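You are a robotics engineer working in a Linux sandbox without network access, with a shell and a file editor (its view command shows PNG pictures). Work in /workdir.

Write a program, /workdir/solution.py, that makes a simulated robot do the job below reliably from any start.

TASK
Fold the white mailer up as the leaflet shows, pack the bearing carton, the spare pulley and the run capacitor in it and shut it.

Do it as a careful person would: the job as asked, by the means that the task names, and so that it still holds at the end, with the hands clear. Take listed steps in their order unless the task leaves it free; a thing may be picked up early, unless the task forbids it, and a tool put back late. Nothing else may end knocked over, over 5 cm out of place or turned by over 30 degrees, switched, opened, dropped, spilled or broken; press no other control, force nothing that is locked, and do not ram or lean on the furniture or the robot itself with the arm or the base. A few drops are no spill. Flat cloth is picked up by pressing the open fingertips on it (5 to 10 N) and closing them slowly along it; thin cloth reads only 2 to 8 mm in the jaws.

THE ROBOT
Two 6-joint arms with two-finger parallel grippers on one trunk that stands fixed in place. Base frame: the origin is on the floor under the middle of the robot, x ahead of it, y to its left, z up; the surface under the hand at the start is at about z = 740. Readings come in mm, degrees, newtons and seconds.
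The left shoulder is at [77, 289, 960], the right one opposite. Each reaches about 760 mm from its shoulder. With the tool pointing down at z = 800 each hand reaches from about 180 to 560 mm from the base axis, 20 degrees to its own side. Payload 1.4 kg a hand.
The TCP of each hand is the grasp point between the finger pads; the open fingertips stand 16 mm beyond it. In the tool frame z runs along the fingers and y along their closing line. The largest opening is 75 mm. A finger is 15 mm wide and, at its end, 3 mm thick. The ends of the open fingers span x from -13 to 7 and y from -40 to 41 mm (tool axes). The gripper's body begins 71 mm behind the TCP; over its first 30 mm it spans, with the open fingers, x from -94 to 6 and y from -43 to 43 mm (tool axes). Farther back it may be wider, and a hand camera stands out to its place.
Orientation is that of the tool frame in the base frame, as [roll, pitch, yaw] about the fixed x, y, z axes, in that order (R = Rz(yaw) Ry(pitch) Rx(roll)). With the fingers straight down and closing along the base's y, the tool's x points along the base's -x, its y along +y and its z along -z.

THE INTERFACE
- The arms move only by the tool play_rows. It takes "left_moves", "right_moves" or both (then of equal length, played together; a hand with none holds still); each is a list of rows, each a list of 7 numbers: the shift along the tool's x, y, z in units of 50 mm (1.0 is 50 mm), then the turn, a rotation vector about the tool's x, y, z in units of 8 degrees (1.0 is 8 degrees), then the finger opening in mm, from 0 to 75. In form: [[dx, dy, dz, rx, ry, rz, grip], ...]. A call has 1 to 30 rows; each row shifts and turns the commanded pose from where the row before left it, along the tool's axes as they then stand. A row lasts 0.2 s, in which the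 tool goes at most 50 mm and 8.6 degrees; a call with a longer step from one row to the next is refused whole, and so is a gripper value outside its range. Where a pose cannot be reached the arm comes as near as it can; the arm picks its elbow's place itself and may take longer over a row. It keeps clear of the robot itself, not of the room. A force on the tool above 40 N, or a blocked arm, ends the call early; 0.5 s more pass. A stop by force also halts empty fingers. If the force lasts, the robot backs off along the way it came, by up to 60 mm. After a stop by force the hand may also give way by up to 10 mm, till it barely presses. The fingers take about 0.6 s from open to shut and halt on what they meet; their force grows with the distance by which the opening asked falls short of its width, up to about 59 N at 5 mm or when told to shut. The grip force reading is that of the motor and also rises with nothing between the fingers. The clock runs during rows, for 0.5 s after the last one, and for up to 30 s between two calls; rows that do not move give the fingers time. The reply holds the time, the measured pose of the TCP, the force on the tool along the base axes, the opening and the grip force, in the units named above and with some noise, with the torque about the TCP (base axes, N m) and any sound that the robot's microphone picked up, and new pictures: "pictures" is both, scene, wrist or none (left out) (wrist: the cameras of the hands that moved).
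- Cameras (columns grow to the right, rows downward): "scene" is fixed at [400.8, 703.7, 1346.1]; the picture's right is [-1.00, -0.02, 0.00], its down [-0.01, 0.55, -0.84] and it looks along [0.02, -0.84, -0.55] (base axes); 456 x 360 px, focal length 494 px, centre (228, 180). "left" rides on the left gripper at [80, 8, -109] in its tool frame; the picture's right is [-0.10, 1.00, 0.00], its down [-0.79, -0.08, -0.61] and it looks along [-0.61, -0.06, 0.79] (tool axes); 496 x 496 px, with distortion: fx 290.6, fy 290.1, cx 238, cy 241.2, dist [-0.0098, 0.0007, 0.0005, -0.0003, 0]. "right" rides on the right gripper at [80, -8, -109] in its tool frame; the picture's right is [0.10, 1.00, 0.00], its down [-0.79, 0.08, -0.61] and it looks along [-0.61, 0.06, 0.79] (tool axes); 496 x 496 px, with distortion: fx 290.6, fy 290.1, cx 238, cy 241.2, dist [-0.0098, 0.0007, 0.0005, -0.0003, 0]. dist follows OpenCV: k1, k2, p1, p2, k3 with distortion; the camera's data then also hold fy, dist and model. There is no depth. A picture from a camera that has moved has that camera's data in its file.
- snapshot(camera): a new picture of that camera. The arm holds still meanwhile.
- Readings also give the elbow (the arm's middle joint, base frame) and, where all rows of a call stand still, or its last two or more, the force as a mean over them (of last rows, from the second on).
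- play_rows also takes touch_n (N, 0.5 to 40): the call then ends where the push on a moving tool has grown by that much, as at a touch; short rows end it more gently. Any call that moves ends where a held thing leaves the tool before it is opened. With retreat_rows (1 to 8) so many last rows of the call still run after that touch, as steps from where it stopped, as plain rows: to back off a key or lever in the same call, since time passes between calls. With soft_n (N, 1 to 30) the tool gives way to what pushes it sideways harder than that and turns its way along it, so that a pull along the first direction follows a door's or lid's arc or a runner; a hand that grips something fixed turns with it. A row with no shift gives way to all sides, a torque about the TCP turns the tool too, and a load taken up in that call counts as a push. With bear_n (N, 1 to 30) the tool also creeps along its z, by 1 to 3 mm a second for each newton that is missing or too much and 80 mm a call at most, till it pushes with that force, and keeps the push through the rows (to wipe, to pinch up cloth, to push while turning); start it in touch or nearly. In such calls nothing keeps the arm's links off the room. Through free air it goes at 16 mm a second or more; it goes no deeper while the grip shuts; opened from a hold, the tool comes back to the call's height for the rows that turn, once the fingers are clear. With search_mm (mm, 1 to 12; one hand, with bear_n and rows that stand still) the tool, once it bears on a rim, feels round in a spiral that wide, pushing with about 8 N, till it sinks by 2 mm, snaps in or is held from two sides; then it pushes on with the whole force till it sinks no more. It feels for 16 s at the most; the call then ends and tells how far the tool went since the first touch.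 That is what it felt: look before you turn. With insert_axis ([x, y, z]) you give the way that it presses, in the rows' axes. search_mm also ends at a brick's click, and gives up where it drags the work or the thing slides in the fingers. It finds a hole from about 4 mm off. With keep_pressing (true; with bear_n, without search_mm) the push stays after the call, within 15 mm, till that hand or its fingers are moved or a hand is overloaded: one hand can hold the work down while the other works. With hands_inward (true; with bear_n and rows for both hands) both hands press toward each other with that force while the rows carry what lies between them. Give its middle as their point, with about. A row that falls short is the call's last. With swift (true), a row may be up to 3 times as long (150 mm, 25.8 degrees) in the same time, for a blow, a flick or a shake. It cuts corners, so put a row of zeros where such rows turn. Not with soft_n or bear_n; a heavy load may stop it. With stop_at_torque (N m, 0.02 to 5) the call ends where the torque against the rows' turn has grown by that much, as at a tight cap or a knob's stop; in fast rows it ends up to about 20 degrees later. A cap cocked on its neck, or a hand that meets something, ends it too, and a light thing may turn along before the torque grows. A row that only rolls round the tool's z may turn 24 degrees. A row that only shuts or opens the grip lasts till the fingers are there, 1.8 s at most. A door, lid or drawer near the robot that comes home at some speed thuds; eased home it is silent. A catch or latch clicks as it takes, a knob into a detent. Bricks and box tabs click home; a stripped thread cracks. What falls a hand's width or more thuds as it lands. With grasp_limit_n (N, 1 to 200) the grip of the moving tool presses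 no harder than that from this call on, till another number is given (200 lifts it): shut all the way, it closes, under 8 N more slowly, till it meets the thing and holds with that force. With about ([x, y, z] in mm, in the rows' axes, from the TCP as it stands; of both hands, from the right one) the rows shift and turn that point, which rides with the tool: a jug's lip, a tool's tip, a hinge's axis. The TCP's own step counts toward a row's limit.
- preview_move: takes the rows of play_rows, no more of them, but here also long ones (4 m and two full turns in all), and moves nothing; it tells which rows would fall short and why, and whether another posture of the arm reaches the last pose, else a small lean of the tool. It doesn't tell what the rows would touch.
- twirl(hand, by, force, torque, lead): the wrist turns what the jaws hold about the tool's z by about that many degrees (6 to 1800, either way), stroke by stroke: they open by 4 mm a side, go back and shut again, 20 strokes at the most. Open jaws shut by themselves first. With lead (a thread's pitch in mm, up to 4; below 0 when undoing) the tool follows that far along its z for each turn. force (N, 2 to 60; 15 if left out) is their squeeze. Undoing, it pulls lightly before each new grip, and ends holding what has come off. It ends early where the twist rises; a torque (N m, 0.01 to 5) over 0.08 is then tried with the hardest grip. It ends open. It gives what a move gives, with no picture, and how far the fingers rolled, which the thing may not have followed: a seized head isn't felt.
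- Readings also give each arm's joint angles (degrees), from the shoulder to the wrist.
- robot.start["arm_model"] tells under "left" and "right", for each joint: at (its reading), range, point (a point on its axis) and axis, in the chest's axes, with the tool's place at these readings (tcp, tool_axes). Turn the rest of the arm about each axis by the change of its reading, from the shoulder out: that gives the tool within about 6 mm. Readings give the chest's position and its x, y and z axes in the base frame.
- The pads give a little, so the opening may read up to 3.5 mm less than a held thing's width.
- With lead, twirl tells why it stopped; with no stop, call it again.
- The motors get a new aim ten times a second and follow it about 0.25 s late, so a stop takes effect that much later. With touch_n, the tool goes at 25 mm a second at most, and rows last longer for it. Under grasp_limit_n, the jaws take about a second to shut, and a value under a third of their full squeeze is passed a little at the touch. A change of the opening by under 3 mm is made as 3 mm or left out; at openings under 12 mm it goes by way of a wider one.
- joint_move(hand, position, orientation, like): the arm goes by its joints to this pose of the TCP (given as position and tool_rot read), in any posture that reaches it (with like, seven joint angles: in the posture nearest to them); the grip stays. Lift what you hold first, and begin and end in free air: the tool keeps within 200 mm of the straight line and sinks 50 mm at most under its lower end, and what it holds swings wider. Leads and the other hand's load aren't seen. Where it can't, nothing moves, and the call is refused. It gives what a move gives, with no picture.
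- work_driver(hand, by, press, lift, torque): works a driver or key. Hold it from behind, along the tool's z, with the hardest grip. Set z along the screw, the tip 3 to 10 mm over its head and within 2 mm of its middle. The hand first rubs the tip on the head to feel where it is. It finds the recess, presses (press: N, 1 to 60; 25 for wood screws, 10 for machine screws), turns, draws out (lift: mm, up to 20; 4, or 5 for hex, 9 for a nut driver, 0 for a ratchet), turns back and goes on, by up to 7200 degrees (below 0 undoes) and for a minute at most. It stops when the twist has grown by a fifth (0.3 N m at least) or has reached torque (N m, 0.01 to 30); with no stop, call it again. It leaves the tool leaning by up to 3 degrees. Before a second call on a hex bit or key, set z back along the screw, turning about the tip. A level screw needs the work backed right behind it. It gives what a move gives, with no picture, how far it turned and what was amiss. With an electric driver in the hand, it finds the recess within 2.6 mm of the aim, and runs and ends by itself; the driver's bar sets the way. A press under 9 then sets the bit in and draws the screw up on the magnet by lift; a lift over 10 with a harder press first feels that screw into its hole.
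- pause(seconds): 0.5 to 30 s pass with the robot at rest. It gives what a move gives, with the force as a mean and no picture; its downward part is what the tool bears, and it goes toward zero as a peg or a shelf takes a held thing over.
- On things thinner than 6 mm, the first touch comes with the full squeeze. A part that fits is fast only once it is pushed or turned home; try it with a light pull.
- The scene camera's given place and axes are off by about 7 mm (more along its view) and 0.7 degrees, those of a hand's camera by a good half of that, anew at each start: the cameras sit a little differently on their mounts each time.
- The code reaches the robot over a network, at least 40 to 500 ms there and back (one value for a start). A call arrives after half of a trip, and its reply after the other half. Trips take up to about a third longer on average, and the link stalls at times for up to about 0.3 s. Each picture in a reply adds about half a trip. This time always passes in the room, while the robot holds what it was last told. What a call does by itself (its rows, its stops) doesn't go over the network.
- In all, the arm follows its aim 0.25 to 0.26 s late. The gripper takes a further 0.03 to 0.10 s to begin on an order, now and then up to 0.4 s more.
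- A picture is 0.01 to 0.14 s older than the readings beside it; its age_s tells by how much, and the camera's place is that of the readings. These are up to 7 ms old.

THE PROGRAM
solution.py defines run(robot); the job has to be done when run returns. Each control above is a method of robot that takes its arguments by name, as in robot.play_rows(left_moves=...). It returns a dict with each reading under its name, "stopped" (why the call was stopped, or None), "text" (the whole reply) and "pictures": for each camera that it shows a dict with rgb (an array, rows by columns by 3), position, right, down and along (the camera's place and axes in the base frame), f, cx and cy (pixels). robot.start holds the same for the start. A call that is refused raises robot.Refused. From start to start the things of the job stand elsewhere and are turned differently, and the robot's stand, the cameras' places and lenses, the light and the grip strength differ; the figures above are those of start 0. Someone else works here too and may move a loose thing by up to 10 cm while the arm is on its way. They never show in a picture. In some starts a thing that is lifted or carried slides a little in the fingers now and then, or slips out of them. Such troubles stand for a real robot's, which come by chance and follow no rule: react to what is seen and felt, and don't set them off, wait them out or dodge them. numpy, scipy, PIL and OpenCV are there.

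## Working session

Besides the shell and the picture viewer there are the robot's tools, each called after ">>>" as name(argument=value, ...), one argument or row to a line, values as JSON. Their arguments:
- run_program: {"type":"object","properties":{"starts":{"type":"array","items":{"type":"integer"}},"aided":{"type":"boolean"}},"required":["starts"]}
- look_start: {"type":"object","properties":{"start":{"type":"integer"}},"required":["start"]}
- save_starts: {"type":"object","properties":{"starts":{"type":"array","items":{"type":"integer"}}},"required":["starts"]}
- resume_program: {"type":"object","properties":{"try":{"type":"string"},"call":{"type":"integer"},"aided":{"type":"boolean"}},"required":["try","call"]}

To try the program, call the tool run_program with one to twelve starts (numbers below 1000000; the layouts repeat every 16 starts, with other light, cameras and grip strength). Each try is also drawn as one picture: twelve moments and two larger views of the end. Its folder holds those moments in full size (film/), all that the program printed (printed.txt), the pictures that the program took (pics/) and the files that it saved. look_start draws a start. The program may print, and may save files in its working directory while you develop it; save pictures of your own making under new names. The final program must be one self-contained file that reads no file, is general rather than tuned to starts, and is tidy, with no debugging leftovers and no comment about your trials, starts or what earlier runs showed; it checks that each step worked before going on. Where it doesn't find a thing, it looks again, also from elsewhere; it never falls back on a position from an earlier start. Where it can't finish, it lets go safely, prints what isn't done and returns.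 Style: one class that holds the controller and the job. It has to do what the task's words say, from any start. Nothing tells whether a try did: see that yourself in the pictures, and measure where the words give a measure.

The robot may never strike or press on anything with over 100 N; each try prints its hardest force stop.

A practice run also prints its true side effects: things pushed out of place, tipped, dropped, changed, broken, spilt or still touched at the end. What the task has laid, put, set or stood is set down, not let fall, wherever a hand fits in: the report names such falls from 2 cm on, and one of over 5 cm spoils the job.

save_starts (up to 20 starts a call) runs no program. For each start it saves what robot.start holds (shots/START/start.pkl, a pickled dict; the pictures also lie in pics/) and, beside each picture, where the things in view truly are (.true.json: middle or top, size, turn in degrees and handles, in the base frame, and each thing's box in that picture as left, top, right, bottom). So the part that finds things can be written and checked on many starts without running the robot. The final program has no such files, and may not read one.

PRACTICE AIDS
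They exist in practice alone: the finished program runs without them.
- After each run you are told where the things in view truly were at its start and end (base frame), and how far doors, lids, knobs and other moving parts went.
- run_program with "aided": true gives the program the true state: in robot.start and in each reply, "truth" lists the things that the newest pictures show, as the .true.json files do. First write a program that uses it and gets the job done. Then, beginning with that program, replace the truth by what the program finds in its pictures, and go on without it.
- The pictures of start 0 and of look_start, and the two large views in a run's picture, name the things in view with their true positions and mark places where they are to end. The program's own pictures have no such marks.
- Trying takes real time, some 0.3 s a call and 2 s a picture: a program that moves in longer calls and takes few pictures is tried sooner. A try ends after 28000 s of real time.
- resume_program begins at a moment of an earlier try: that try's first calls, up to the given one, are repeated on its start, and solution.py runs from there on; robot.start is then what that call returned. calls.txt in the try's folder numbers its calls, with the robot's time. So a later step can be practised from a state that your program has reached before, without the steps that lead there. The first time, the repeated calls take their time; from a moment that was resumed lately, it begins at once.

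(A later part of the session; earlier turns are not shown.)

```bash
cd /workdir && sed -n 1,420p p/job.py
```

```text
    # ------------------------------------------------------------ folding a flap that lies on the table

    def pinch_key(self, flap, flips, spot, pitch, r, z, roll, grip, press=0.0, share=0.0):
        """The jaws astride a crease: the inner fingertip r beyond it and z over the table, rolled inward.

        That finger presses the parent panel down; the outer one bears a share of the force.
        """
        panel = PANELS[flap]
        R, t = frame(self.shape, 'floor')
        (flip, side), out = flips, R @ panel.out
        crease = R @ (panel.hinge + side * spot * np.abs(cross(panel.out, UP))) + t - UP * CARD / 2
        tool = turn(cross(out, UP) * roll) @ axes(-UP, flip * out) @ turn(EY * pitch)
        tip = np.array([-3 - 7 * np.clip(pitch / 5, -1, 1), -flip * (grip / 2 + 3 * np.clip(roll / 10, 0, 1)), 16])
        key = key_at(crease + out * r + UP * z, tool, grip, -UP * press, tip)
        return key._replace(at=tip * (1, 1 - 2 * share, 1))

    def pinching(self, hand, flap):
        def make(flip, spot, pitch, top):
            return [self.pinch_key(flap, flip, spot, pitch, *pose) for pose in (
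                (-20, 75, 2, OPEN), (-10, 3, -2, OPEN, 20), (-15, 3, 48, 55, 20), (-55, 3, 2, OPEN, 20), (-55, 3, top, 12, 20))]

        spots = (28, 35, 60) if flap == 'front' else (78, 85, 92)
        flips = [(flip, side) for flip in (1, -1) for side in (1, -1)[:1 + (flap == 'front')]]
        return Move(hand, make, [spots, (-25, 0, 25), (36, 48, 48)], ('table', *PANELS), flips)

    def prise(self, hand, key, length, angle):
        """Pinch a low flap's edge against the anchored finger and roll the hand, which bends it up."""
        edge, height = length * cos(angle) + 1.5 * sin(angle), length * sin(angle)
        anchor, start, top = OPEN - edge - 4.5, np.interp(angle, (5, 15), (-2.3, 2)), 20 if angle < 3 else 48
        self.move(hand, [key(-anchor, height + 25, start, OPEN), key(-anchor, 4, start, OPEN),
                         key(-anchor, 3, start, OPEN, 20, 0.125 * (angle < 7))], hold=1)
        gap = self.squeeze(hand, 14)
        if gap > edge - 8:
            anchor, rise = max(gap - edge, 0), height - gap * sin(start)
            gaps = np.arange(5, gap + 0.1, 0.5)

            def rolled(a):
                reach = np.hypot(gaps * cos(a) - rise * sin(a) - anchor, gaps * sin(a) + rise * cos(a))
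                return key(-anchor, 3, a, gaps[np.abs(reach - length).argmin()], 20)

            self.move(hand, [rolled(a) for a in (*np.linspace(start, top, 7)[1:], top, *np.linspace(top, min(top, 25), 4))])
            start = 20
        self.let_go(hand, [key(-anchor, 3, start, OPEN, 20), key(-anchor, 6, start / 2, OPEN), key(-20, 75, 2, OPEN)])

    def close_over(self, hand, key, length, angle, top):
        """With one finger anchored, draw a raised flap up and over with the other, while the hand rolls up to an angle.

        The flap's edge sticks on the pad until it meets it steeply, so at first the hand rolls along with it.
        """
        anchor = min(OPEN - length * cos(angle) - 1.5 * sin(angle) - 4, length + 3)
        goal = min(163, 90 + top + asin((anchor * cos(top) - 3) / length) if anchor > 25 else 128)
        self.move(hand, [key(-anchor, length * sin(angle) + 20, 2, OPEN), key(-anchor, 4, 2, OPEN),
                         key(-anchor, 3, 2, OPEN, 20)], hold=1)
        rolls, keys = np.linspace(2, top, 9), []
        bends = np.minimum(asin(sin(angle) + anchor / length * sin(rolls)), max(angle, 65))
        for roll, b in (*zip(rolls, bends), *((top, b) for b in np.linspace(bends[-1], goal - top, 7)[1:])):
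            beyond = length * cos(b) + 1.5 * sin(b) if b < 90 else (1.5 + anchor * sin(roll) * cos(b)) / sin(b)
            keys.append(key(-anchor, 3, roll, min(OPEN, anchor * cos(roll) + beyond + 1.5 * sin(roll)), 20))
        self.move(hand, keys, hold=2, grasp_limit_n=20)
        self.let_go(hand, [key(-anchor, 3, top - 10, max(45, keys[-1].grip), 20), key(-anchor, 3, 10, OPEN, 20),
                           key(-anchor, 6, 2, OPEN), key(-anchor, 75, 2, OPEN), key(-20, 75, 2, OPEN)])

    def fold_lying(self, flap):
        """Bend a flap whose parent lies on the table farther up."""
        if flap != 'front':
            self.settle(EARS)
        elif self.easiest(lambda hand: self.pinching(hand, flap))[1] < 3:
            self.settle(FRONT)
        panel, move = PANELS[flap], self.easier(lambda hand: self.pinching(hand, flap))
        length = ((panel.outline - panel.hinge[:2]) @ panel.out[:2]).max()
        *stance, top = self.approach(move, flap)
        key, angle = partial(self.pinch_key, flap, *stance), max(self.shape[flap], 0)
        self.expect({flap: angle + 12 if angle < 27 else min(angle + 25, 82)}, 15)
        if angle < 27:
            self.prise(move.hand, key, length, angle)
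        else:
            self.close_over(move.hand, key, length, angle, top)
        self.observe(move.hand, flap)

    # ------------------------------------------------------------ holding the card by its faces

    def grip_key(self, panel, point, come, flip, grip, change={}, force=ZERO):
        """The fingertips on both faces of a panel; `come` is the side that they come from, as an angle in the blank."""
        R, t = frame(self.shaped(change), panel)
        return key_at(R @ (*point, 0) + t, axes(-R @ (cos(come), sin(come), 0), flip * R[:, 2]), grip, force, TIP, change)

    def take(self, move, *needed, thickness=CARD):
        """Shut the jaws on a panel at a move's second waypoint; returns the waypoints from that one on."""
        first, *keys = move.make(*self.approach(move, *needed))
        self.expect({}, 0)
        self.move(move.hand, [keys[0]._replace(grip=first.grip, force=ZERO)], hold=1)
        if not max(0.8, thickness - 4) < self.squeeze(move.hand, 200) < thickness + 3:
            raise Stuck(f'the {move.hand} hand did not catch the card')
        return keys

    def leave(self, hand, opening=40):
        """Let a panel go and draw the hand back."""
        key = self.key[hand]._replace(grip=opening, force=ZERO)
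        self.let_go(hand, [self.key[hand]._replace(force=ZERO), key, key, backed(key, 55)], step=15)
        self.expect({}, 0)

    def overbending(self, hand):
        def make(flip, spot, slant, depth, ahead):
            keys = [self.grip_key('front', (spot, depth - 121.6), slant - 90, flip, 3, {'front': a}, -UP * push)
                    for a, push in np.linspace((self.shape['front'] + ahead, 1), (160, 3), 8)]
            aside = keys[0].R[:, 1] * flip * max(0, 63 * sin(ahead) - 27)
            astride = keys[0]._replace(p=keys[0].p - aside, grip=OPEN, force=ZERO, change={})
            return [backed(astride, 50), astride, *keys]

        return Move(hand, make, [(-60, 0, 60), (-50, 0, 50), (20, 30, 32), (0, 5, 42)], ('front',))

    def raise_front(self):
        """Prise the front wall up; once the fingers fit round it, overbend it so that it springs back upright."""
        _, room, move = self.easiest(self.overbending) if self.shape['front'] > 19 else (0, 0, None)
        if room < 2:
            if self.shape['front'] < 60:
                return self.fold_lying('front')
            self.settle(EARS)
            move = self.easiest(self.overbending)[2]
        move = self.make_way(move)
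        hand, (_, astride, *keys) = move.hand, move.make(*self.approach(move, 'front'))
        self.expect({'front': 75, 'left front ear': -5, 'right front ear': -5, **self.place()}, 15)
        self.move(hand, [astride], hold=1)
        self.move(hand, keys[:1], grasp_limit_n=200)
        if not 0.8 < self.squeeze(hand, 200) < 9:
            raise Stuck('the front wall was not caught')
        self.move(hand, keys[1:], hold=2)
        self.move(hand, [key for key in keys[::-1] if key.change['front'] > 78])
        self.leave(hand)
        self.observe(hand, 'front')

    def lifting(self, hand, goals):
        s, ear = SIDE[hand], f'{hand} back ear'

        def make(flip, slant, end, goal):
            start = self.shape['back'] * (1 - self.shape['tipped']), self.shape[ear], 3
            keys = [self.grip_key(ear, (s * (120 - slant / 12), 82 + slant / 6), 90 - s * (90 - slant), flip, 3,
                                  {'back': a, ear: e, 'tipped': 0}, -UP * push)
                    for a, e, push in np.linspace(start, (goal, end, 4), 7)]
            return [backed(keys[0], 55)._replace(grip=48, change={}), *keys]

        return Move(hand, make, [(-20, 0.8 * self.shape['back'] + 10, 80), (76, 86, 90), goals], (ear,))

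    def tilt_back(self):
        """Turn the back wall up by one of its folded ears, so far that the lid's weight does not tip the mailer over."""
        self.settle(EARS)
        if self.shape['back'] <= 34 or self.shape['tipped']:
            self.bend_back(self.easier(self.tilting))

    def tilting(self, hand):
        return self.lifting(hand, (70 if self.shape['back'] < 20 else 88, 95, 95))

    def bend_back(self, move):
        hand, keys = move.hand, self.take(move, *move.touch)
        self.move(hand, keys[1:], hold=2)
        self.move(hand, [key for key in keys[::-1] if key.change['back'] > 0.45 * keys[-1].change['back']], again=2)
        self.expect({**keys[-1].change, 'back': 40}, 12)
        self.leave(hand)
        self.expect({'back': 36, **self.place()}, 14)
        self.observe(hand, 'back', *move.touch)

    def raise_back(self, hand):
        """Turn the tilted back wall upright by its ear, and keep holding it."""
        keys = self.take(self.make_way(self.lifting(hand, (90, 90, 90))), 'back', f'{hand} back ear')
        self.move(hand, keys[1:], hold=2)
        self.expect(keys[-1].change, 6)
        self.steady(hand)

    def holding_front(self, hand):
        s = SIDE[hand]

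        def make(flip, spot, slant):
            first, held = (self.grip_key('front', (s * spot, -97), s * slant - 90, flip, *rest)
                           for rest in ((48,), (3, {'front': 86}, -UP * 8)))
            return [backed(first, 55), first, held]

        return Move(hand, make, [(20, 55, 65), (-10, 25, 50)], ('front',))

    def steady(self, hand, press=8.0, **change):
        """With the hand that holds the mailer, press it down, and tilt it or lean its back wall."""
        key, (R0, t0), (R1, t1) = self.key[hand], frame(self.shape, 'back'), frame(self.shaped(change), 'back')
        self.move(hand, [key._replace(p=R1 @ R0.T @ (key.p - t0) + t1, R=R1 @ R0.T @ key.R, force=-UP * press)], hold=1)
        self.shape.update(change)

    def sliding(self, hand, place):
        def make(flip, spot, slant):
            keys = [self.grip_key('front', (spot, -97), slant - 90, flip, 3, dict(zip(PLACE, p), front=self.shape['front'] + 2))
                    for p in np.linspace(self.spot(), place, 5)]
            return [backed(keys[0], 55)._replace(grip=48), *keys]

        return Move(hand, make, [(-60, 0, 60), (-45, 0, 45)], ('front',))

    def slide(self, place):
        """Slide the mailer to a place, or halfway, by its front wall or, where that does not stand, with a fingertip on it.

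        Returns whether there was room to.
        """
        panel = 'back' if self.shape['tipped'] else 'floor' if self.shape['front'] < 60 else 'front'
        for goal in (place, (place + self.spot()) / 2):
            point = self.on(panel, (*PANELS[panel].outline.mean(0), CARD / 2), dict(zip(PLACE, goal)))
            _, room, move = self.easiest(lambda hand: self.sliding(hand, goal) if panel == 'front' else self.dragging(hand, panel, point))
            if room > 0:
                break
        else:
            return False
        if panel == 'front':
            self.move(move.hand, self.take(self.make_way(move), 'front')[1:], step=10, hold=2)
            self.catch_up(move.hand)
            self.leave(move.hand)
        else:
            self.draw_along(self.make_way(move))
        self.expect(dict(zip(PLACE, goal)), 12)
        self.observe(move.hand)
        return True

    def way_gaps(self, stage, places, points):
        """Gaps (places by points) that the mailer leaves on its way to each place, and there the fingers beside it."""
        cells = grid(UP * (TABLE + 8), np.eye(3), 400, 5)
        card = panel_gaps(self.shaped(dict.fromkeys(PLACE, 0.0)), cells.reshape(-1, 3)).min(0).reshape(cells.shape[:2])
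        busy = np.minimum(card, np.hypot(np.abs(cells[..., 0]) - stage.spot[0], cells[..., 1] - stage.spot[1]) - 25)
        gaps = []
        for t in np.linspace(1, 0.125, 8):
            x, y, yaw = (t * places + (1 - t) * self.spot()).T[..., None]
            local = (points @ (1, 1j, 0) - x - 1j * y) * np.exp(-1j * np.radians(yaw))
            gaps.append(look_up(card if t < 1 else busy, np.stack([local.real, local.imag], -1) / 5 + 80, 999) + 8 * (t < 1))
        return np.min(gaps, 0)

    def work_place(self, stage, immovable):
        """The best place for a stage of the work, which may be the present one, and the parts that are in the way."""
        room, here = self.room, self.spot()
        places = np.vstack([here, np.mgrid[300:450:8, -330:300:15, -168:-40:4].reshape(3, -1).T])
        if self.shape['front'] < 60 or self.shape['tipped']:
            places[:, 2] = here[2]
        misses = np.array([places, places * (1, -1, -1) - (0, 0, 180)]) - stage.place
        misses[..., [0, 2]] -= misses[..., [2, 1]] * stage.skew
        cost = np.sum((misses / stage.slack) ** 2, 2).min(0)
        cost[1:] += 2.5 + np.linalg.norm((places[1:] - here) * (1, 1, 3), axis=1) / 250

        def in_room(points):
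            spots = places[:, :2] @ (1, 1j) + np.exp(1j * np.radians(places[:, 2])) * (np.array(points) @ (1, 1j))[:, None]
            spots = (spots - room.origin @ (1, 1j, 0)) / (room.R[:, 0] @ (1, 1j, 0))
            return spots.real, spots.imag

        Rs, ts = frames(self.shaped(dict.fromkeys(PLACE, 0.0)))
        corners = np.vstack([panel.outline @ R[:, :2].T + t for R, t, panel in zip(Rs, ts, PANELS.values())])
        corners = corners[cv2.convexHull(corners[:, :2].astype('f4'), returnPoints=False).ravel()]
        x, y = in_room(corners[:, :2])
        y = y - 0.2 * (corners[:, 2:] - TABLE)
        x[:, 0] = y[:, 0] = 0
        wrist = in_room([(stage.wrist, 0)])
        beyond = [x - room.right, np.minimum(y - room.back - 2, np.maximum(x - room.board + 20, y - room.back - 150)),
                  room.front - in_room(PANELS['floor'].outline)[1], (wrist[0] + 45 - room.right) / 2, (wrist[1] + 35 - room.back) / 2]
        cost += sum(np.maximum(distance.max(0) / 4, 0) ** 2 for distance in beyond)
        parts = [part for part in PARTS if part in self.blocks]
        hit = self.way_gaps(stage, places, np.reshape([self.blocks[part][0] for part in parts], (-1, 3))) < 40
        cost += hit @ np.array([40 if part in immovable else 3 for part in parts])

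        def shun(place):
            cost[np.linalg.norm((places - place) * (1, 1, 2.5), axis=1) < 20] += 15

        for _, place in self.cramped:
            shun(place)
        choices = []
        for _ in range(25):
            choices.append((places[cost.argmin()], [part for part, hits in zip(parts, hit[cost.argmin()]) if hits]))
            if self.suits(*choices[-1]):
                return choices[-1]
            shun(choices[-1][0])
        return choices[0]

    def suits(self, place, cleared):
        """Whether the moves that have lacked room would have it at a place, once some parts are out of the way."""
        shape, blocks = self.shape, self.blocks
        self.shape, self.blocks = self.shaped(dict(zip(PLACE, place))), {name: blocks[name] for name in blocks if name not in cleared}
        moves = [move for move, _ in self.cramped if all(name in self.blocks for name in move.touch if name in PARTS)]
        roomy = all(any(self.plan(way, 45)[1] > 2 for way in (move, *move.twins)) for move in moves[-2:])
        self.shape, self.blocks = shape, blocks
        return roomy

    def settle(self, stage):
        """See to it that the mailer lies level where the hands can do a stage of the work, with no part in their way."""
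        immovable = set()
        for _ in range(9):
            self.search()
            place, in_way = self.work_place(stage, immovable)
            _, room, move = self.easiest(self.tilting) if self.shape['tipped'] else (0, 0, None)
            if room > 1:
                self.bend_back(self.make_way(move))
            elif self.clear_way(stage, place, in_way):
                immovable.clear()
            elif not immovable.issuperset(in_way):
                immovable.update(in_way)
            elif np.linalg.norm((place - self.spot()) * (1, 1, 2.5)) < 11 or not self.slide(place):
                return

    def clear_way(self, stage, place, in_way):
        """Move a part out of the mailer's way or, while the lid is still flat, a far one nearer; returns whether one was."""
        reaches = {part: reach(self.blocks[part][0]) for part in PARTS if part in self.blocks}
        for part in sorted(reaches, key=reaches.get):
            if part in in_way or (stage is EARS and self.shape['back'] < 10 and reaches[part] > 645):
                spots = [spot for spot in self.free_spots(part, stage, place) if part in in_way or reach(spot) < reaches[part] - 30]
                if any(self.drag(part, spot, 0) for spot in spots):
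                    return True
        return False

    # ------------------------------------------------------------ ears, wings and side walls

    def sweeping(self, hand, flap):
        panel, wing = PANELS[flap], 'wing' in flap
        heights, leans, reach = ((178, 192, 205), (20, 55, 90), 175) if wing else ((-100, -92, -85), (-20, 10, 70), 150)

        def make(flip, height, lean, nod):
            R, t = frame(self.shape, panel.parent)
            out, inward, up = R @ panel.out, R[:, 2], R[:, 1] * np.sign(height)
            hinge = R @ (panel.hinge + EY * height) + t
            tool = axes(inward * sin(nod) - (up * cos(lean) + out * sin(lean)) * cos(nod), flip * inward)

            def key(angle, radius, grip, push):
                force = (inward * cos(angle) - out * sin(angle)) * push
                return key_at(hinge + (out * cos(angle) + inward * sin(angle)) * radius, tool, grip, force,
                              TIP + EY * flip * grip / 2, {flap: max(self.shape[flap], angle + 10)})

            start = np.clip(self.shape[flap], -35, 70) - 42
            keys = [key(a, 40, OPEN, np.clip(a / 80, 0, 1.3)) for a in np.linspace(start, 118, 7)]
            shut, wide = key(reach, 36, 36 * sin(reach) + 6, 0)._replace(touch=(panel.parent,)), key(125, 42, OPEN, 0)
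            return [backed(keys[0], 50), *keys, shut, wide, backed(wide, 60)._replace(change={flap: 95})]

        return Move(hand, make, [heights, leans, (-25, 0, 25)], (flap,))

    def fold_round(self, hand, flap):
        """While the other hand holds its parent, sweep a standing flap round with one finger and squeeze it flat."""
        holder = OTHER[hand]
        keys = self.take(self.make_way(self.holding_lid(holder) if 'wing' in flap else self.holding_front(holder)))
        self.move(holder, keys[1:], hold=1)
        self.expect(keys[-1].change, 4)
        self.observe(hand)
        move = self.sweeping(hand, flap)
        first, *keys, wide, last = move.make(*self.choose(move))
        self.travel(hand, first)
        self.expect({flap: 85}, 30)
        self.move(hand, keys, hold=3, grasp_limit_n=200)
        self.move(hand, [wide, last])
        self.leave(holder)
        self.watch(hand)
        self.observe(holder, flap)

    def rolling(self, hand):
        """Lifting a side flap by its inner wall or, if it has been bent before, by its outer one, and rolling it over."""
        s, (outer, top, inner, *ears) = SIDE[hand], (f'{hand} {part}' for part in SIDE_PARTS)
        panel, under = (outer, 141) if self.shape[top] + self.shape[inner] > 35 else (inner, 203)

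        def bent(wall, bend):
            angles = {outer: wall, top: bend / 2, inner: bend / 2}
            return {**{name: max(angle, self.shape[name] * (panel == outer)) for name, angle in angles.items()}, **dict.fromkeys(ears, 90)}

        def make(flip, spot, low_lean, low_pitch, pitch):
            floor, centre = frame(self.shape, 'floor')

            def key(point, lean, nod, grip, change, force=ZERO):
                tool = axes(floor @ (-s * sin(lean) * cos(nod), sin(nod), -cos(lean) * cos(nod)),
                            floor @ (flip * s * cos(lean), 0, -flip * sin(lean)))
                return key_at(point, tool, grip, force, TIP - EY * flip * (grip / 2 + 1.5), change)

            keys = [key(floor @ (s * (under + x), spot, z) + centre, low_lean, low_pitch, 0, {'tilt': s * 8})
                    for x, z in ((52, 25), (35, 8), (1, 8))]
            for wall, bend, push in ((25, 10, 0.5), (50, 20, 1), (85, 20, 2)):
                R, t = frame(self.shaped(bent(wall, bend)), panel)
                keys.append(key(R @ (s * under, spot, -3) + t, low_lean, low_pitch, 0, bent(wall, bend), R[:, 2] * push))
            for x, z, low, bend, push in ((66, 88, 38, 35, 3), (52, 72, 34, 80, 3), (64, 62, 34, 95, 6), (52, 52, 32, 110, 4),
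                                          (62, 36, 30, 140, 4), (71, 25, 25, 160, 3)):
                lean = np.degrees(np.arctan2(z - low, 95 - x))
                keys.append(key(floor @ (s * x, spot, z) + centre, lean, pitch + (low_pitch - pitch) * lean / 60,
                                np.hypot(z - low, 95 - x) - 1.5, bent(90, bend), -UP * push - floor[:, 0] * s * 2 * (lean > 0)))
            keys += [key(floor @ (s * x, spot, z) + centre, 0, pitch, grip, bent(90, 180), -UP * push)
                     for x, z, grip, push in ((83.5, 25, 10, 2), (83.5, 25, 10, 10), (72, 25, 34, 0), (60, 90, 60, 0))]
            return keys + [key(floor @ (s * 72, spot, z) + centre, 55, low_pitch, 0, bent(90, 180), -UP * push)
                           for z, push in ((88, 0), (63, 13))]

        spots = (-20, 0, 20) if self.latched else (24, 34, 40)
        return Move(hand, make, [spots, (49, 53, 65), (-10, 20, 55), (0, 28, 55)], (outer, top, inner, 'table', *ears))

    def roll_side(self, hand):
        """While the other hand holds the mailer, get a finger under a side flap, and push it up and over the ears.

        The first time, the back wall leans back meanwhile, so that the flap does not jam under the edge of its ear,
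        and the finger pushes near the back, in line with the holding hand, so that the mailer does not swing round.
        """
        s, holder, move = SIDE[hand], OTHER[hand], self.rolling(hand)
        self.observe(hand)
        keys, upright = move.make(*self.choose(move)), self.shape['back']
        self.travel(hand, keys[0])
        self.expect({f'{hand} outer': 45, f'{hand} top': 25, f'{hand} inner': 25}, 30)
        self.steady(holder, 3, tilt=s * 8, back=upright - 6 * (not self.latched))
        self.move(hand, keys[1:3], again=1)
        self.steady(holder, tilt=0.0)
        self.move(hand, keys[3:6], step=5, grasp_limit_n=200)
        outward = frame(self.shape, 'floor')[0][:, 0] * s
        for _ in range(3):
            for i, key in enumerate(keys[6:12]):
                self.move(hand, [key], hold=1, grasp_limit_n=200)
                if i == 1 and self.shape['back'] != upright:
                    self.steady(holder, back=upright)
            self.seat_tabs(hand, *keys[12:])
            if self.clicks:
                self.latched.append(hand)
                self.clicks = 0
                self.shape.update(keys[-1].change, front=88, back=89)
                self.doubt.update(dict.fromkeys(keys[-1].change, 2))
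                return
            self.move(hand, [keys[-2]._replace(p=keys[-2].p + outward * 50),
                             keys[6]._replace(p=keys[6].p + outward * 55, force=ZERO)], step=15)
        raise Stuck(f'the tabs of the {hand} wall do not catch')

    def seat_tabs(self, hand, shut, pressed, wide, above, over, on_top):
        """Squeeze a rolled side wall, stroke it down and press on its top, which makes its tabs click into the floor."""
        for _ in range(2):
            self.move(hand, [shut])
            if self.squeeze(hand, 200) < 5.5:
                self.let_go(hand, [wide, above], step=15)
```

```bash
cd /workdir && sed -n 420,831p p/job.py
```

```text
                self.let_go(hand, [wide, above], step=15)
                raise Stuck(f'the {hand} flap did not roll over')
            self.squeeze(hand, 1)
            self.move(hand, [pressed], hold=4)
            if self.clicks > 1:
                break
            self.let_go(hand, [shut._replace(grip=18)], hold=1)
        self.let_go(hand, [wide, above, over], step=15, grasp_limit_n=200)
        self.move(hand, [on_top], hold=2)
        self.let_go(hand, [over], step=15)

    def holding_side(self, hand):
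        def make(flip, spot, pitch):
            floor, centre = frame(self.shape, 'floor')
            key = key_at(floor @ (SIDE[hand] * 90, spot, 32) + centre,
                         axes(floor @ (0, sin(pitch), -cos(pitch)), flip * floor[:, 0]), 9, -UP * 8)
            return [backed(key, 55)._replace(grip=48), key]

        return Move(hand, make, [(-25, -5, 15), (0, 25, 55)], [f'{hand} {part}' for part in SIDE_PARTS])

    def open_ears(self):
        """The sides on which the front ear still stands out over a flat flap."""
        return [side for side in HANDS if self.shape[f'{side} front ear'] < 73 and self.shape[f'{side} outer'] < 25]

    def first_side(self):
        """Fold a front ear in; once both are, raise the back wall and roll one side wall over the ears."""
        self.settle(WALLS)
        holder = 'right' if self.shape['y'] < 0 else 'left'
        if len(self.open_ears()) != 1:
            self.best_values(self.rolling(OTHER[holder]), NOTHING)
        for side in self.open_ears():
            return self.fold_round(side, f'{side} front ear')
        self.raise_back(holder)
        try:
            self.roll_side(OTHER[holder])
        except Stuck:
            self.steady(holder, 3, tilt=0.0, back=55)
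            raise

    def second_side(self):
        """Hold the mailer by its finished side wall and roll the other one."""
        holder = self.latched[0]
        if not self.squeezing[OTHER[holder]]:
            self.settle(WALLS)
            for side in self.open_ears():
                return self.fold_round(side, f'{side} front ear')
            self.watch(OTHER[holder])
        self.take(self.holding_side(holder), thickness=3 * CARD + 1)
        self.steady(holder)
        if self.squeezing[OTHER[holder]]:
            self.leave(OTHER[holder])
        self.watch(OTHER[holder])
        self.roll_side(OTHER[holder])
        self.leave(holder)
        self.expect({'lid': self.shape['lid']}, 6)
        self.observe(OTHER[holder])

    # ------------------------------------------------------------ packing

    def part_key(self, centre, across, pitch, grip):
        """The jaws on both sides of a part that stands at a point, their tips just over what it stands on."""
        tool = axes(-UP, across) @ turn(-EY * pitch)
        corner = centre + cross(UP, across) * (14 - pitch / 3) + UP * (3.5 + 20 * max(0, -sin(pitch)))
        return key_at(corner, tool, grip, at=TIP + 10 * EX)

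    def carrying(self, hand, part):
        half, slot = PARTS[part].half, PARTS[part].slot

        def make(flip, pitch, back):
            centre, R, _ = self.lying(part)
            pick = self.part_key(centre - UP * half[2], R @ turn(UP * flip[0]) @ EX, pitch, OPEN)._replace(touch=(part, 'table'))
            floor, middle = frame(self.shape, 'floor')
            put = self.part_key(floor @ (*slot, CARD / 2) + middle, flip[1] * floor[:, 0], pitch + back, 2 * half[0] + 6)
            put = put._replace(touch=('floor', *PARTS), force=-UP * 2)
            return [backed(pick, 40, 45), pick, backed(pick, 0, 90), backed(put, 0, 85), backed(put, 0, 40), put]

        return Move(hand, make, [(-10, 15, 45), (-12, 0, 12)], flips=[(a, s) for a in PARTS[part].turns for s in (1, -1)])

    def pick_up(self, move, part, least):
        """Shut the jaws on a part, at least so wide, at a move's second waypoint; returns the move's waypoints."""
        hover, pick, *keys = move.make(*self.approach(move))
        self.expect({}, 0)
        self.move(move.hand, [backed(pick, 10, 25), pick], step=12, hold=1)
        if not least - 6 < self.squeeze(move.hand, 30) < 2 * PARTS[part].half[0] + 3:
            self.let_go(move.hand, [pick, pick, hover], step=15)
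            raise Stuck(f'the {part} was not caught')
        return hover, pick, *keys

    def carry(self, move, part):
        """Take a part and set it down in the mailer."""
        hand, width = move.hand, 2 * PARTS[part].half[0]
        hover, pick, lifted, over, _, put = self.pick_up(move, part, width)
        self.move(hand, [lifted._replace(grip=width)], step=15)
        del self.blocks[part]
        try:
            if self.gap(hand) > width - 8:
                self.travel(hand, over._replace(grip=width))
        except Stuck:
            self.move(hand, [lifted, pick._replace(grip=width)])
            self.let_go(hand, [pick, pick, hover], step=15)
            raise
        if self.gap(hand) < width - 8:
            self.let_go(hand, [self.key[hand]._replace(grip=OPEN)], step=15)
            raise Stuck(f'the {part} slipped out')
        self.move(hand, [put], hold=2)
        if self.gap(hand) > width - 8:
            self.packed.add(part)
        self.let_go(hand, [put._replace(force=ZERO)] * 3 + [over], step=12)
        self.observe(hand)

    def dragging(self, hand, thing, goal):
        """Drawing the middle of a part's or a panel's top to a point."""
        def make(flip, roll, far, near):
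            if thing in PANELS:
                top = self.on(thing, (*PANELS[thing].outline.mean(0), CARD / 2))
            else:
                top = self.lying(thing)[0] + UP * PARTS[thing].half[2]
            shift, keys = goal - top, []
            for t in np.linspace(0, 1, 4):
                ahead = unit((top + shift * t - SHOULDER[hand]) * (1, 1, 0))
                lean = far + (near - far) * t
                tool = axes(ahead * sin(lean) - UP * cos(lean), cross(UP, ahead)) @ turn(UP * roll)
                corner = TIP - EX * 10 * np.clip(tool[2, 0] * 4, -1, 1)
                pull = unit(shift) * (1, 1, 0)
                keys.append(key_at(top + shift * t + pull * 8 + UP, tool, 0, -UP * 5 + pull * 2 * (t > 0), corner))
            return [backed(keys[0], 20, 40)._replace(grip=30), *keys, backed(keys[-1], 20, 40)._replace(grip=30)]

        return Move(hand, make, [(-55, 0, 55), (0, 22, 31), (0, 22, 31)], (thing, 'table'), (1,))

    def draw_along(self, move):
        """Draw a thing along the table with the fingertips pressed on its top; returns the hand that did."""
        hand, keys = move.hand, move.make(*self.approach(move))
        self.expect({}, 0)
        self.move(hand, [backed(keys[1], 0, 8), keys[1]], hold=1)
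        start = self.here(hand).p - keys[1].p
        self.move(hand, keys[2:-1], hold=1)
        self.catch_up(hand, start)
        self.let_go(hand, [backed(keys[-2]), keys[-1]], step=15)
        return hand

    def fetching(self, hand, part, goal, lift=2):
        """Taking a part by one end, with the fingers leaning, and moving it low over the table or the mailer's floor."""
        model = PARTS[part]

        def make(flip, pitch, twist, short):
            centre, R, _ = self.lying(part)
            across = R @ turn(UP * (flip + twist)) @ EX
            pick = self.part_key(centre - UP * model.half[2] + cross(UP, across) * short, across, pitch, opening)
            put = pick._replace(p=pick.p + (goal - centre) * (1, 1, 0))
            held = [backed(key, 0, up)._replace(grip=2 * model.half[0]) for key, up in ((pick, lift), (put, lift), (put, 1))]
            return [backed(pick, 20, 65), pick, *held, put, backed(put, 20, 65)]

        if part in self.packed:
            opening, ranges = 2 * model.half[0] + 12, [(-5, 15, 35), (-5, 0, 5), (-14, -5, 5)]
            return Move(hand, make, ranges, (part, 'floor', 'table'), (0, 180))
        opening, ranges = OPEN, [(0, 35, 52), (-24, 0, 24), (0, 0, 7 if model.round else model.body[1] - 3)]
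        return Move(hand, make, ranges, (part, 'table'), range(0, 360, 45 if model.round else 90))

    def fetch(self, move, part):
        _, _, *held, put, last = self.pick_up(move, part, 2 * PARTS[part].body[1])
        self.move(move.hand, held, hold=1)
        self.let_go(move.hand, [put, put, last], step=15)
        return move.hand

    def drag(self, part, goal, least=-np.inf):
        """Move a part with a fingertip, or else between the jaws and over what is in its way, if there is so much room to."""
        lift, room = HOP, -np.inf
        if self.free_lines(part, goal[None], 0)[0]:
            lift, (_, room, move) = 2, self.easiest(lambda hand: self.dragging(hand, part, goal + UP * PARTS[part].half[2]))
        _, far_room, far_move = self.easiest(lambda hand: self.fetching(hand, part, goal, lift)) if room < 3 else (0, room, None)
        if max(room, far_room) < least:
            return False
        hand = self.draw_along(self.make_way(move)) if room >= far_room else self.fetch(self.make_way(far_move), part)
        self.blocks[part] = goal, *self.blocks[part][1:]
        self.cramped = [(move, place) for move, place in self.cramped if part not in move.touch]
        self.observe(hand)
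        return True

    def lying(self, part):
        if part not in self.blocks:
            raise Stuck(f'the {part} is not where it was')
        return self.blocks[part]

    def part_gaps(self, part, points):
        """Distances from the card and, for points near the table, from the other parts."""
        others = np.array([self.blocks[name][0] for name in PARTS if name in self.blocks and name != part] + [ZERO])
        beside = np.where(points[:, 2] < TABLE + 25, cdist(points, others).min(1) - 32, np.inf)
        return np.minimum(beside, panel_gaps(self.shape, points).min(0))

    def free_lines(self, part, spots, lift):
        """Whether a part, lifted so high, can go straight to each of the spots."""
        start = self.lying(part)[0] + UP * lift
        need = min(36, self.part_gaps(part, start[None])[0])
        return np.all([self.part_gaps(part, start + (spots + UP * lift - start) * t) > need for t in np.linspace(0.1, 0.9, 9)], 0)

    def free_spots(self, part, stage, place):
        """Spots to which a part can be moved, out of the mailer's way to a place; the handiest and safest first."""
        room, start = self.room, self.lying(part)[0]
        spots = grid(start, room.R, 360, 15).reshape(-1, 3)
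        x, y, _ = ((spots - room.origin) @ room.R).T
        edge, way = np.min([x - room.left, room.right - x, y - room.front, room.back - y], 0), np.linalg.norm(spots - start, axis=1)
        free = (edge > 43) & (way > 25) & (self.part_gaps(part, spots) > 55) & (self.way_gaps(stage, place[None], spots)[0] > 58)
        spots, edge, way = spots[free], edge[free], way[free]
        cost = way + 3 * np.array([max(reach(spot), 500) for spot in spots]) + 2 * np.maximum(70 - edge, 0)
        cost += 3 * np.maximum(280 - np.hypot(*(spots - place)[:, :2].T), 0) * (stage in (FRONT, EARS))
        cost += np.where(self.free_lines(part, spots, 0), 0, np.where(self.free_lines(part, spots, HOP), 220, np.inf))
        found = []
        while len(found) < 5 and np.isfinite(cost).any():
            found.append(spots[cost.argmin()])
            cost[np.linalg.norm(spots - found[-1], axis=1) < 50] = np.inf
        return found

    def pack(self):
        """Put the nearest part in the mailer, or first draw it to where a hand can take it."""
        def build(hand):
            return self.carrying(hand, part)

        self.settle(LID)
        part = min(sorted(set(PARTS) - self.packed), key=lambda name: reach(self.blocks[name][0]) if name in self.blocks else np.inf)
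        block = self.lying(part)
        if panel_gaps(self.shape, block[0][None])[INDEX['floor'], 0] < 14:
            self.packed.add(part)
            del self.blocks[part]
            return
        _, room, move = self.easiest(build)
        if room > 2:
            return self.carry(self.make_way(move), part)
        tried = []
        for spot in self.free_spots(part, LID, self.spot()):
            if not tried or min(tried)[0][1] < 3:
                self.blocks[part] = spot, *block[1:]
                tried.append((self.easiest(build)[:2], tuple(spot)))
        self.blocks[part] = block
        if not any(self.drag(part, np.array(spot), least) for least in (0, -np.inf) for _, spot in sorted(tried)):
            raise Stuck(f'there is no free place for the {part}')

    def all_inside(self):
        """Look into the mailer, and shift a part that is in the way of the lid's flaps.

        A part that is not seen in it, but is on the table, counts as not packed.
        """
        for _ in range(3):
            seen = self.look_inside()
            if not any(self.shift_inside(part, x, y) for part, (x, y) in seen.items()
                       if abs(x) > 52 or y - PARTS[part].body[1] < -49):
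                break
        self.packed = set(seen)
        self.search()
        self.packed = set(PARTS) - set(self.blocks)
        return len(self.packed) == len(PARTS)

    def shift_inside(self, part, x, y):
        """Shift a packed part away from the walls; returns whether there was room to."""
        model = PARTS[part]
        height = CARD / 2 + model.half[2]
        goal = self.on('floor', (np.clip(x, -42, 42), max(y, model.body[1] - 41), height))
        self.blocks[part] = self.on('floor', (x, y, height)), frame(self.shape, 'floor')[0], model.half
        try:
            _, room, move = self.easiest(lambda hand: self.fetching(hand, part, goal))
            if room > 1:
                self.expect({}, 0)
                self.observe(self.fetch(self.make_way(move), part))
        finally:
            del self.blocks[part]
        return room > 1

    # ------------------------------------------------------------ the lid

    def holding_lid(self, hand):
        """Taking the open lid by its tuck flap, and standing both upright."""
        s = SIDE[hand]

        def make(flip, spot, slant):
            keys = [self.grip_key('tuck', (s * spot, 268), 90 - s * slant, flip, 3, change) for change in ({}, {'lid': 0, 'tuck': 0})]
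            return [backed(keys[0], 55)._replace(grip=48), *keys]

        return Move(hand, make, [(-20, 25, 50), (-30, 20, 90)], ('tuck',))

    def bending_tuck(self, hand):
        """Taking the tuck flap from the side, and rolling it forward while the lid stands up."""
        s = SIDE[hand]

        def make(flip, spot, slant, far, back, bend):
            way = [*np.linspace((self.shape['lid'], self.shape['tuck']), (back, bend), 7), (0, 0.75 * bend), (2, 0.5 * bend)]
            keys = [self.grip_key('tuck', (s * spot, 237 + far), 90 - s * slant, flip, 3, {'lid': a, 'tuck': b}) for a, b in way]
            return [backed(keys[0], 92 - spot)._replace(grip=40), *keys, backed(keys[-1], 92 - spot)._replace(grip=40)]

        bends = (118 if self.shape['lid'] < 15 else 50, 125, 128)
        return Move(hand, make, [(-20, 10, 50), (-30, 85, 90), (22, 29, 34), (-12, -8, 0), bends], ('tuck',))

    def fork_key(self, flip, spot, nod, lid, tuck, push, pinch=False):
        """The front finger on the tuck flap; the rear finger behind the lid, or pinching it."""
        floor, change = frame(self.shape, 'floor')[0], {'lid': lid, 'tuck': tuck}
        on_tuck = self.on('tuck', (spot, 272, -1.5), change)
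        line = (self.on('lid', (spot, 201, -1.5), change) - on_tuck) @ floor
        lean, grip = (np.degrees(np.arctan2(line[2], line[1])), np.linalg.norm(line)) if pinch else (0, OPEN)
        tool = axes(floor @ (sin(nod), sin(lean) * cos(nod), -cos(lean) * cos(nod)), floor @ (0, cos(lean), sin(lean)) * flip)
        force = -UP if pinch else frame(self.shaped(change), 'tuck')[0][:, 2]
        return key_at(on_tuck, tool, grip, force * push, TIP - (8 * np.clip(nod / 10, -1, 1) * flip, flip * grip / 2, 0), change)

    def tucking(self, hand):
        """Pushing the tuck flap down with a fingertip, pinching it to the lid, steering it in and pressing the lid home."""
        def make(flip, spot, nod):
            lid, tuck = self.shape['lid'], self.shape['tuck']
            upright = self.fork_key(flip, spot, nod, lid, tuck, 0)
            press = [key_at(self.on('lid', (spot, 203, -1.5), {'lid': a}), upright.R, OPEN, -UP * push, upright.at * (1, -1, 1),
                            {'lid': a, 'tuck': 180 - a}) for a, push in ((73, 3), (90, 5), (90, 12))]
            if lid > 70:
                return [backed(press[0], 0, 30), *press, backed(press[-1], 0, 80)]
            keys = [self.fork_key(flip, spot, nod, lid + 14 * a, tuck + (110 - tuck) * b, push)
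                    for a, b, push in ((0, 0, 0.5), (0.5, 0.25, 1.5), (0.85, 0.5, 2.5), (1, 0.75, 3), (1, 1, 3))]
            keys += [self.fork_key(flip, spot, nod, a, b, 3, True) for a, b in ((lid + 18, 113), (46, 115), (59, 116), (70, 112))]
            return [backed(keys[0], 0, 30), *keys, *press, backed(press[-1], 0, 80)]

        return Move(hand, make, [(-35, 0, 35), (-45, 0, 45)], ('tuck', 'lid'))

    def bend_tuck(self):
        move = self.easier(self.bending_tuck)
        keys = self.take(move, 'lid', 'tuck')
        self.move(move.hand, keys[1:7], hold=2)
        self.move(move.hand, keys[7:-1], again=1)
        self.let_go(move.hand, [keys[-2]._replace(grip=40)] * 2 + keys[-1:], step=15)
        self.expect({**keys[-1].change, **self.place()}, 12)
        self.observe(move.hand, 'lid', 'tuck')

    def shut_lid(self):
        """Fold the wings in, bend the tuck flap, and bring the lid down with the flap inside the front wall.

        The lid starts from upright; else the push on the flap would slide the mailer away.
        """
        lid = self.shape['lid']
        if lid <= 70:
            self.settle(LID)
        for side in HANDS[::-1]:
            if self.shape[f'{side} wing'] < 86 and lid < 15:
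                return self.fold_round(side, f'{side} wing')
        if lid <= 70 and (lid >= 15 or self.shape['tuck'] < 52):
            return self.bend_tuck()
        move = self.easier(self.tucking)
        keys = move.make(*self.approach(move, *self.lid_creases()))
        self.expect({'lid': 80, 'tuck': 90}, 30)
        for key in keys[1:]:
            self.move(move.hand, [key], hold=1, grasp_limit_n=200)
        self.observe(move.hand, *self.lid_creases())

    def lid_creases(self):
        """The creases that tell how far the lid is; a tuck flap that is inside cannot be seen."""
        return ('lid',) if self.shape['lid'] > 70 else ('lid', 'tuck')

    # ------------------------------------------------------------ the job

    def hands_off(self):
        """Let go of whatever is held and draw both hands back from the card."""
        for hand in HANDS:
            if self.squeezing[hand] or self.clearance(hand, self.key[hand], NOTHING) < 5:
                self.leave(hand, max(40, min(OPEN, self.gap(hand) + 10)))
        self.shape['tilt'] = 0.0
        if not self.latched and self.shape['back'] > 60:
            self.expect({'back': 50}, 18)

    def repeat(self, what, done, step, tries):
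        """Do a step until it is seen to be done; after any trouble, let go and look afresh."""
        why, self.cramped, unsure = 'it does not stay', [], False
        for _ in range(tries):
            try:
                if unsure:
                    self.look_afresh()
                    unsure = False
                if done():
                    return
                step()
            except TROUBLES as trouble:
                why, unsure = trouble, True
                self.trouble(what, trouble)
        if not done():
            raise Stuck(f'could not {what}: {why}')

    def look_afresh(self):
        self.hands_off()
        self.expect(self.place(), 15)
        hand = min(HANDS, key=lambda hand: np.linalg.norm(self.key[hand].p - self.middle()))
        self.watch(OTHER[hand])
        self.go_look(hand, self.middle() + UP * 30, self.random.uniform(15, 40), self.random.uniform(-25, 25), 0, 380)
        self.observe(hand)

    def trouble(self, what, trouble):
        print(f'Trying again to {what}: {trouble}.')

    def work(self):
        self.repeat('raise the front wall', lambda: self.shape['front'] > 82.5, self.raise_front, 22)
        for side in HANDS:
            self.repeat(f'fold the {side} back ear', lambda: self.shape[f'{side} back ear'] > 79,
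                        lambda: self.fold_lying(f'{side} back ear'), 20)
        self.repeat('tilt the back wall up', lambda: self.shape['back'] > 34 and not self.shape['tipped'], self.tilt_back, 7)
        self.repeat('make the first side wall', lambda: len(self.latched) > 0, self.first_side, 11)
        self.repeat('make the second side wall', lambda: len(self.latched) > 1, self.second_side, 7)
        self.repeat('pack the parts', lambda: len(self.packed) == len(PARTS) and self.all_inside(), self.pack, 18)
        self.repeat('shut the lid', lambda: self.shape['lid'] > 85, self.shut_lid, 15)

    def run(self):
        try:
            self.survey()
            self.work()
            print('The mailer is folded, packed and shut.')
        except TROUBLES as trouble:
            print(f'Not done: {trouble}.  Packed so far: {", ".join(sorted(self.packed)) or "nothing"}; the mailer is not shut.')
        try:
            self.hands_off()
            for hand in HANDS:
                self.watch(hand)
        except Stuck as trouble:
            print(f'The hands are not quite clear: {trouble}.')
```

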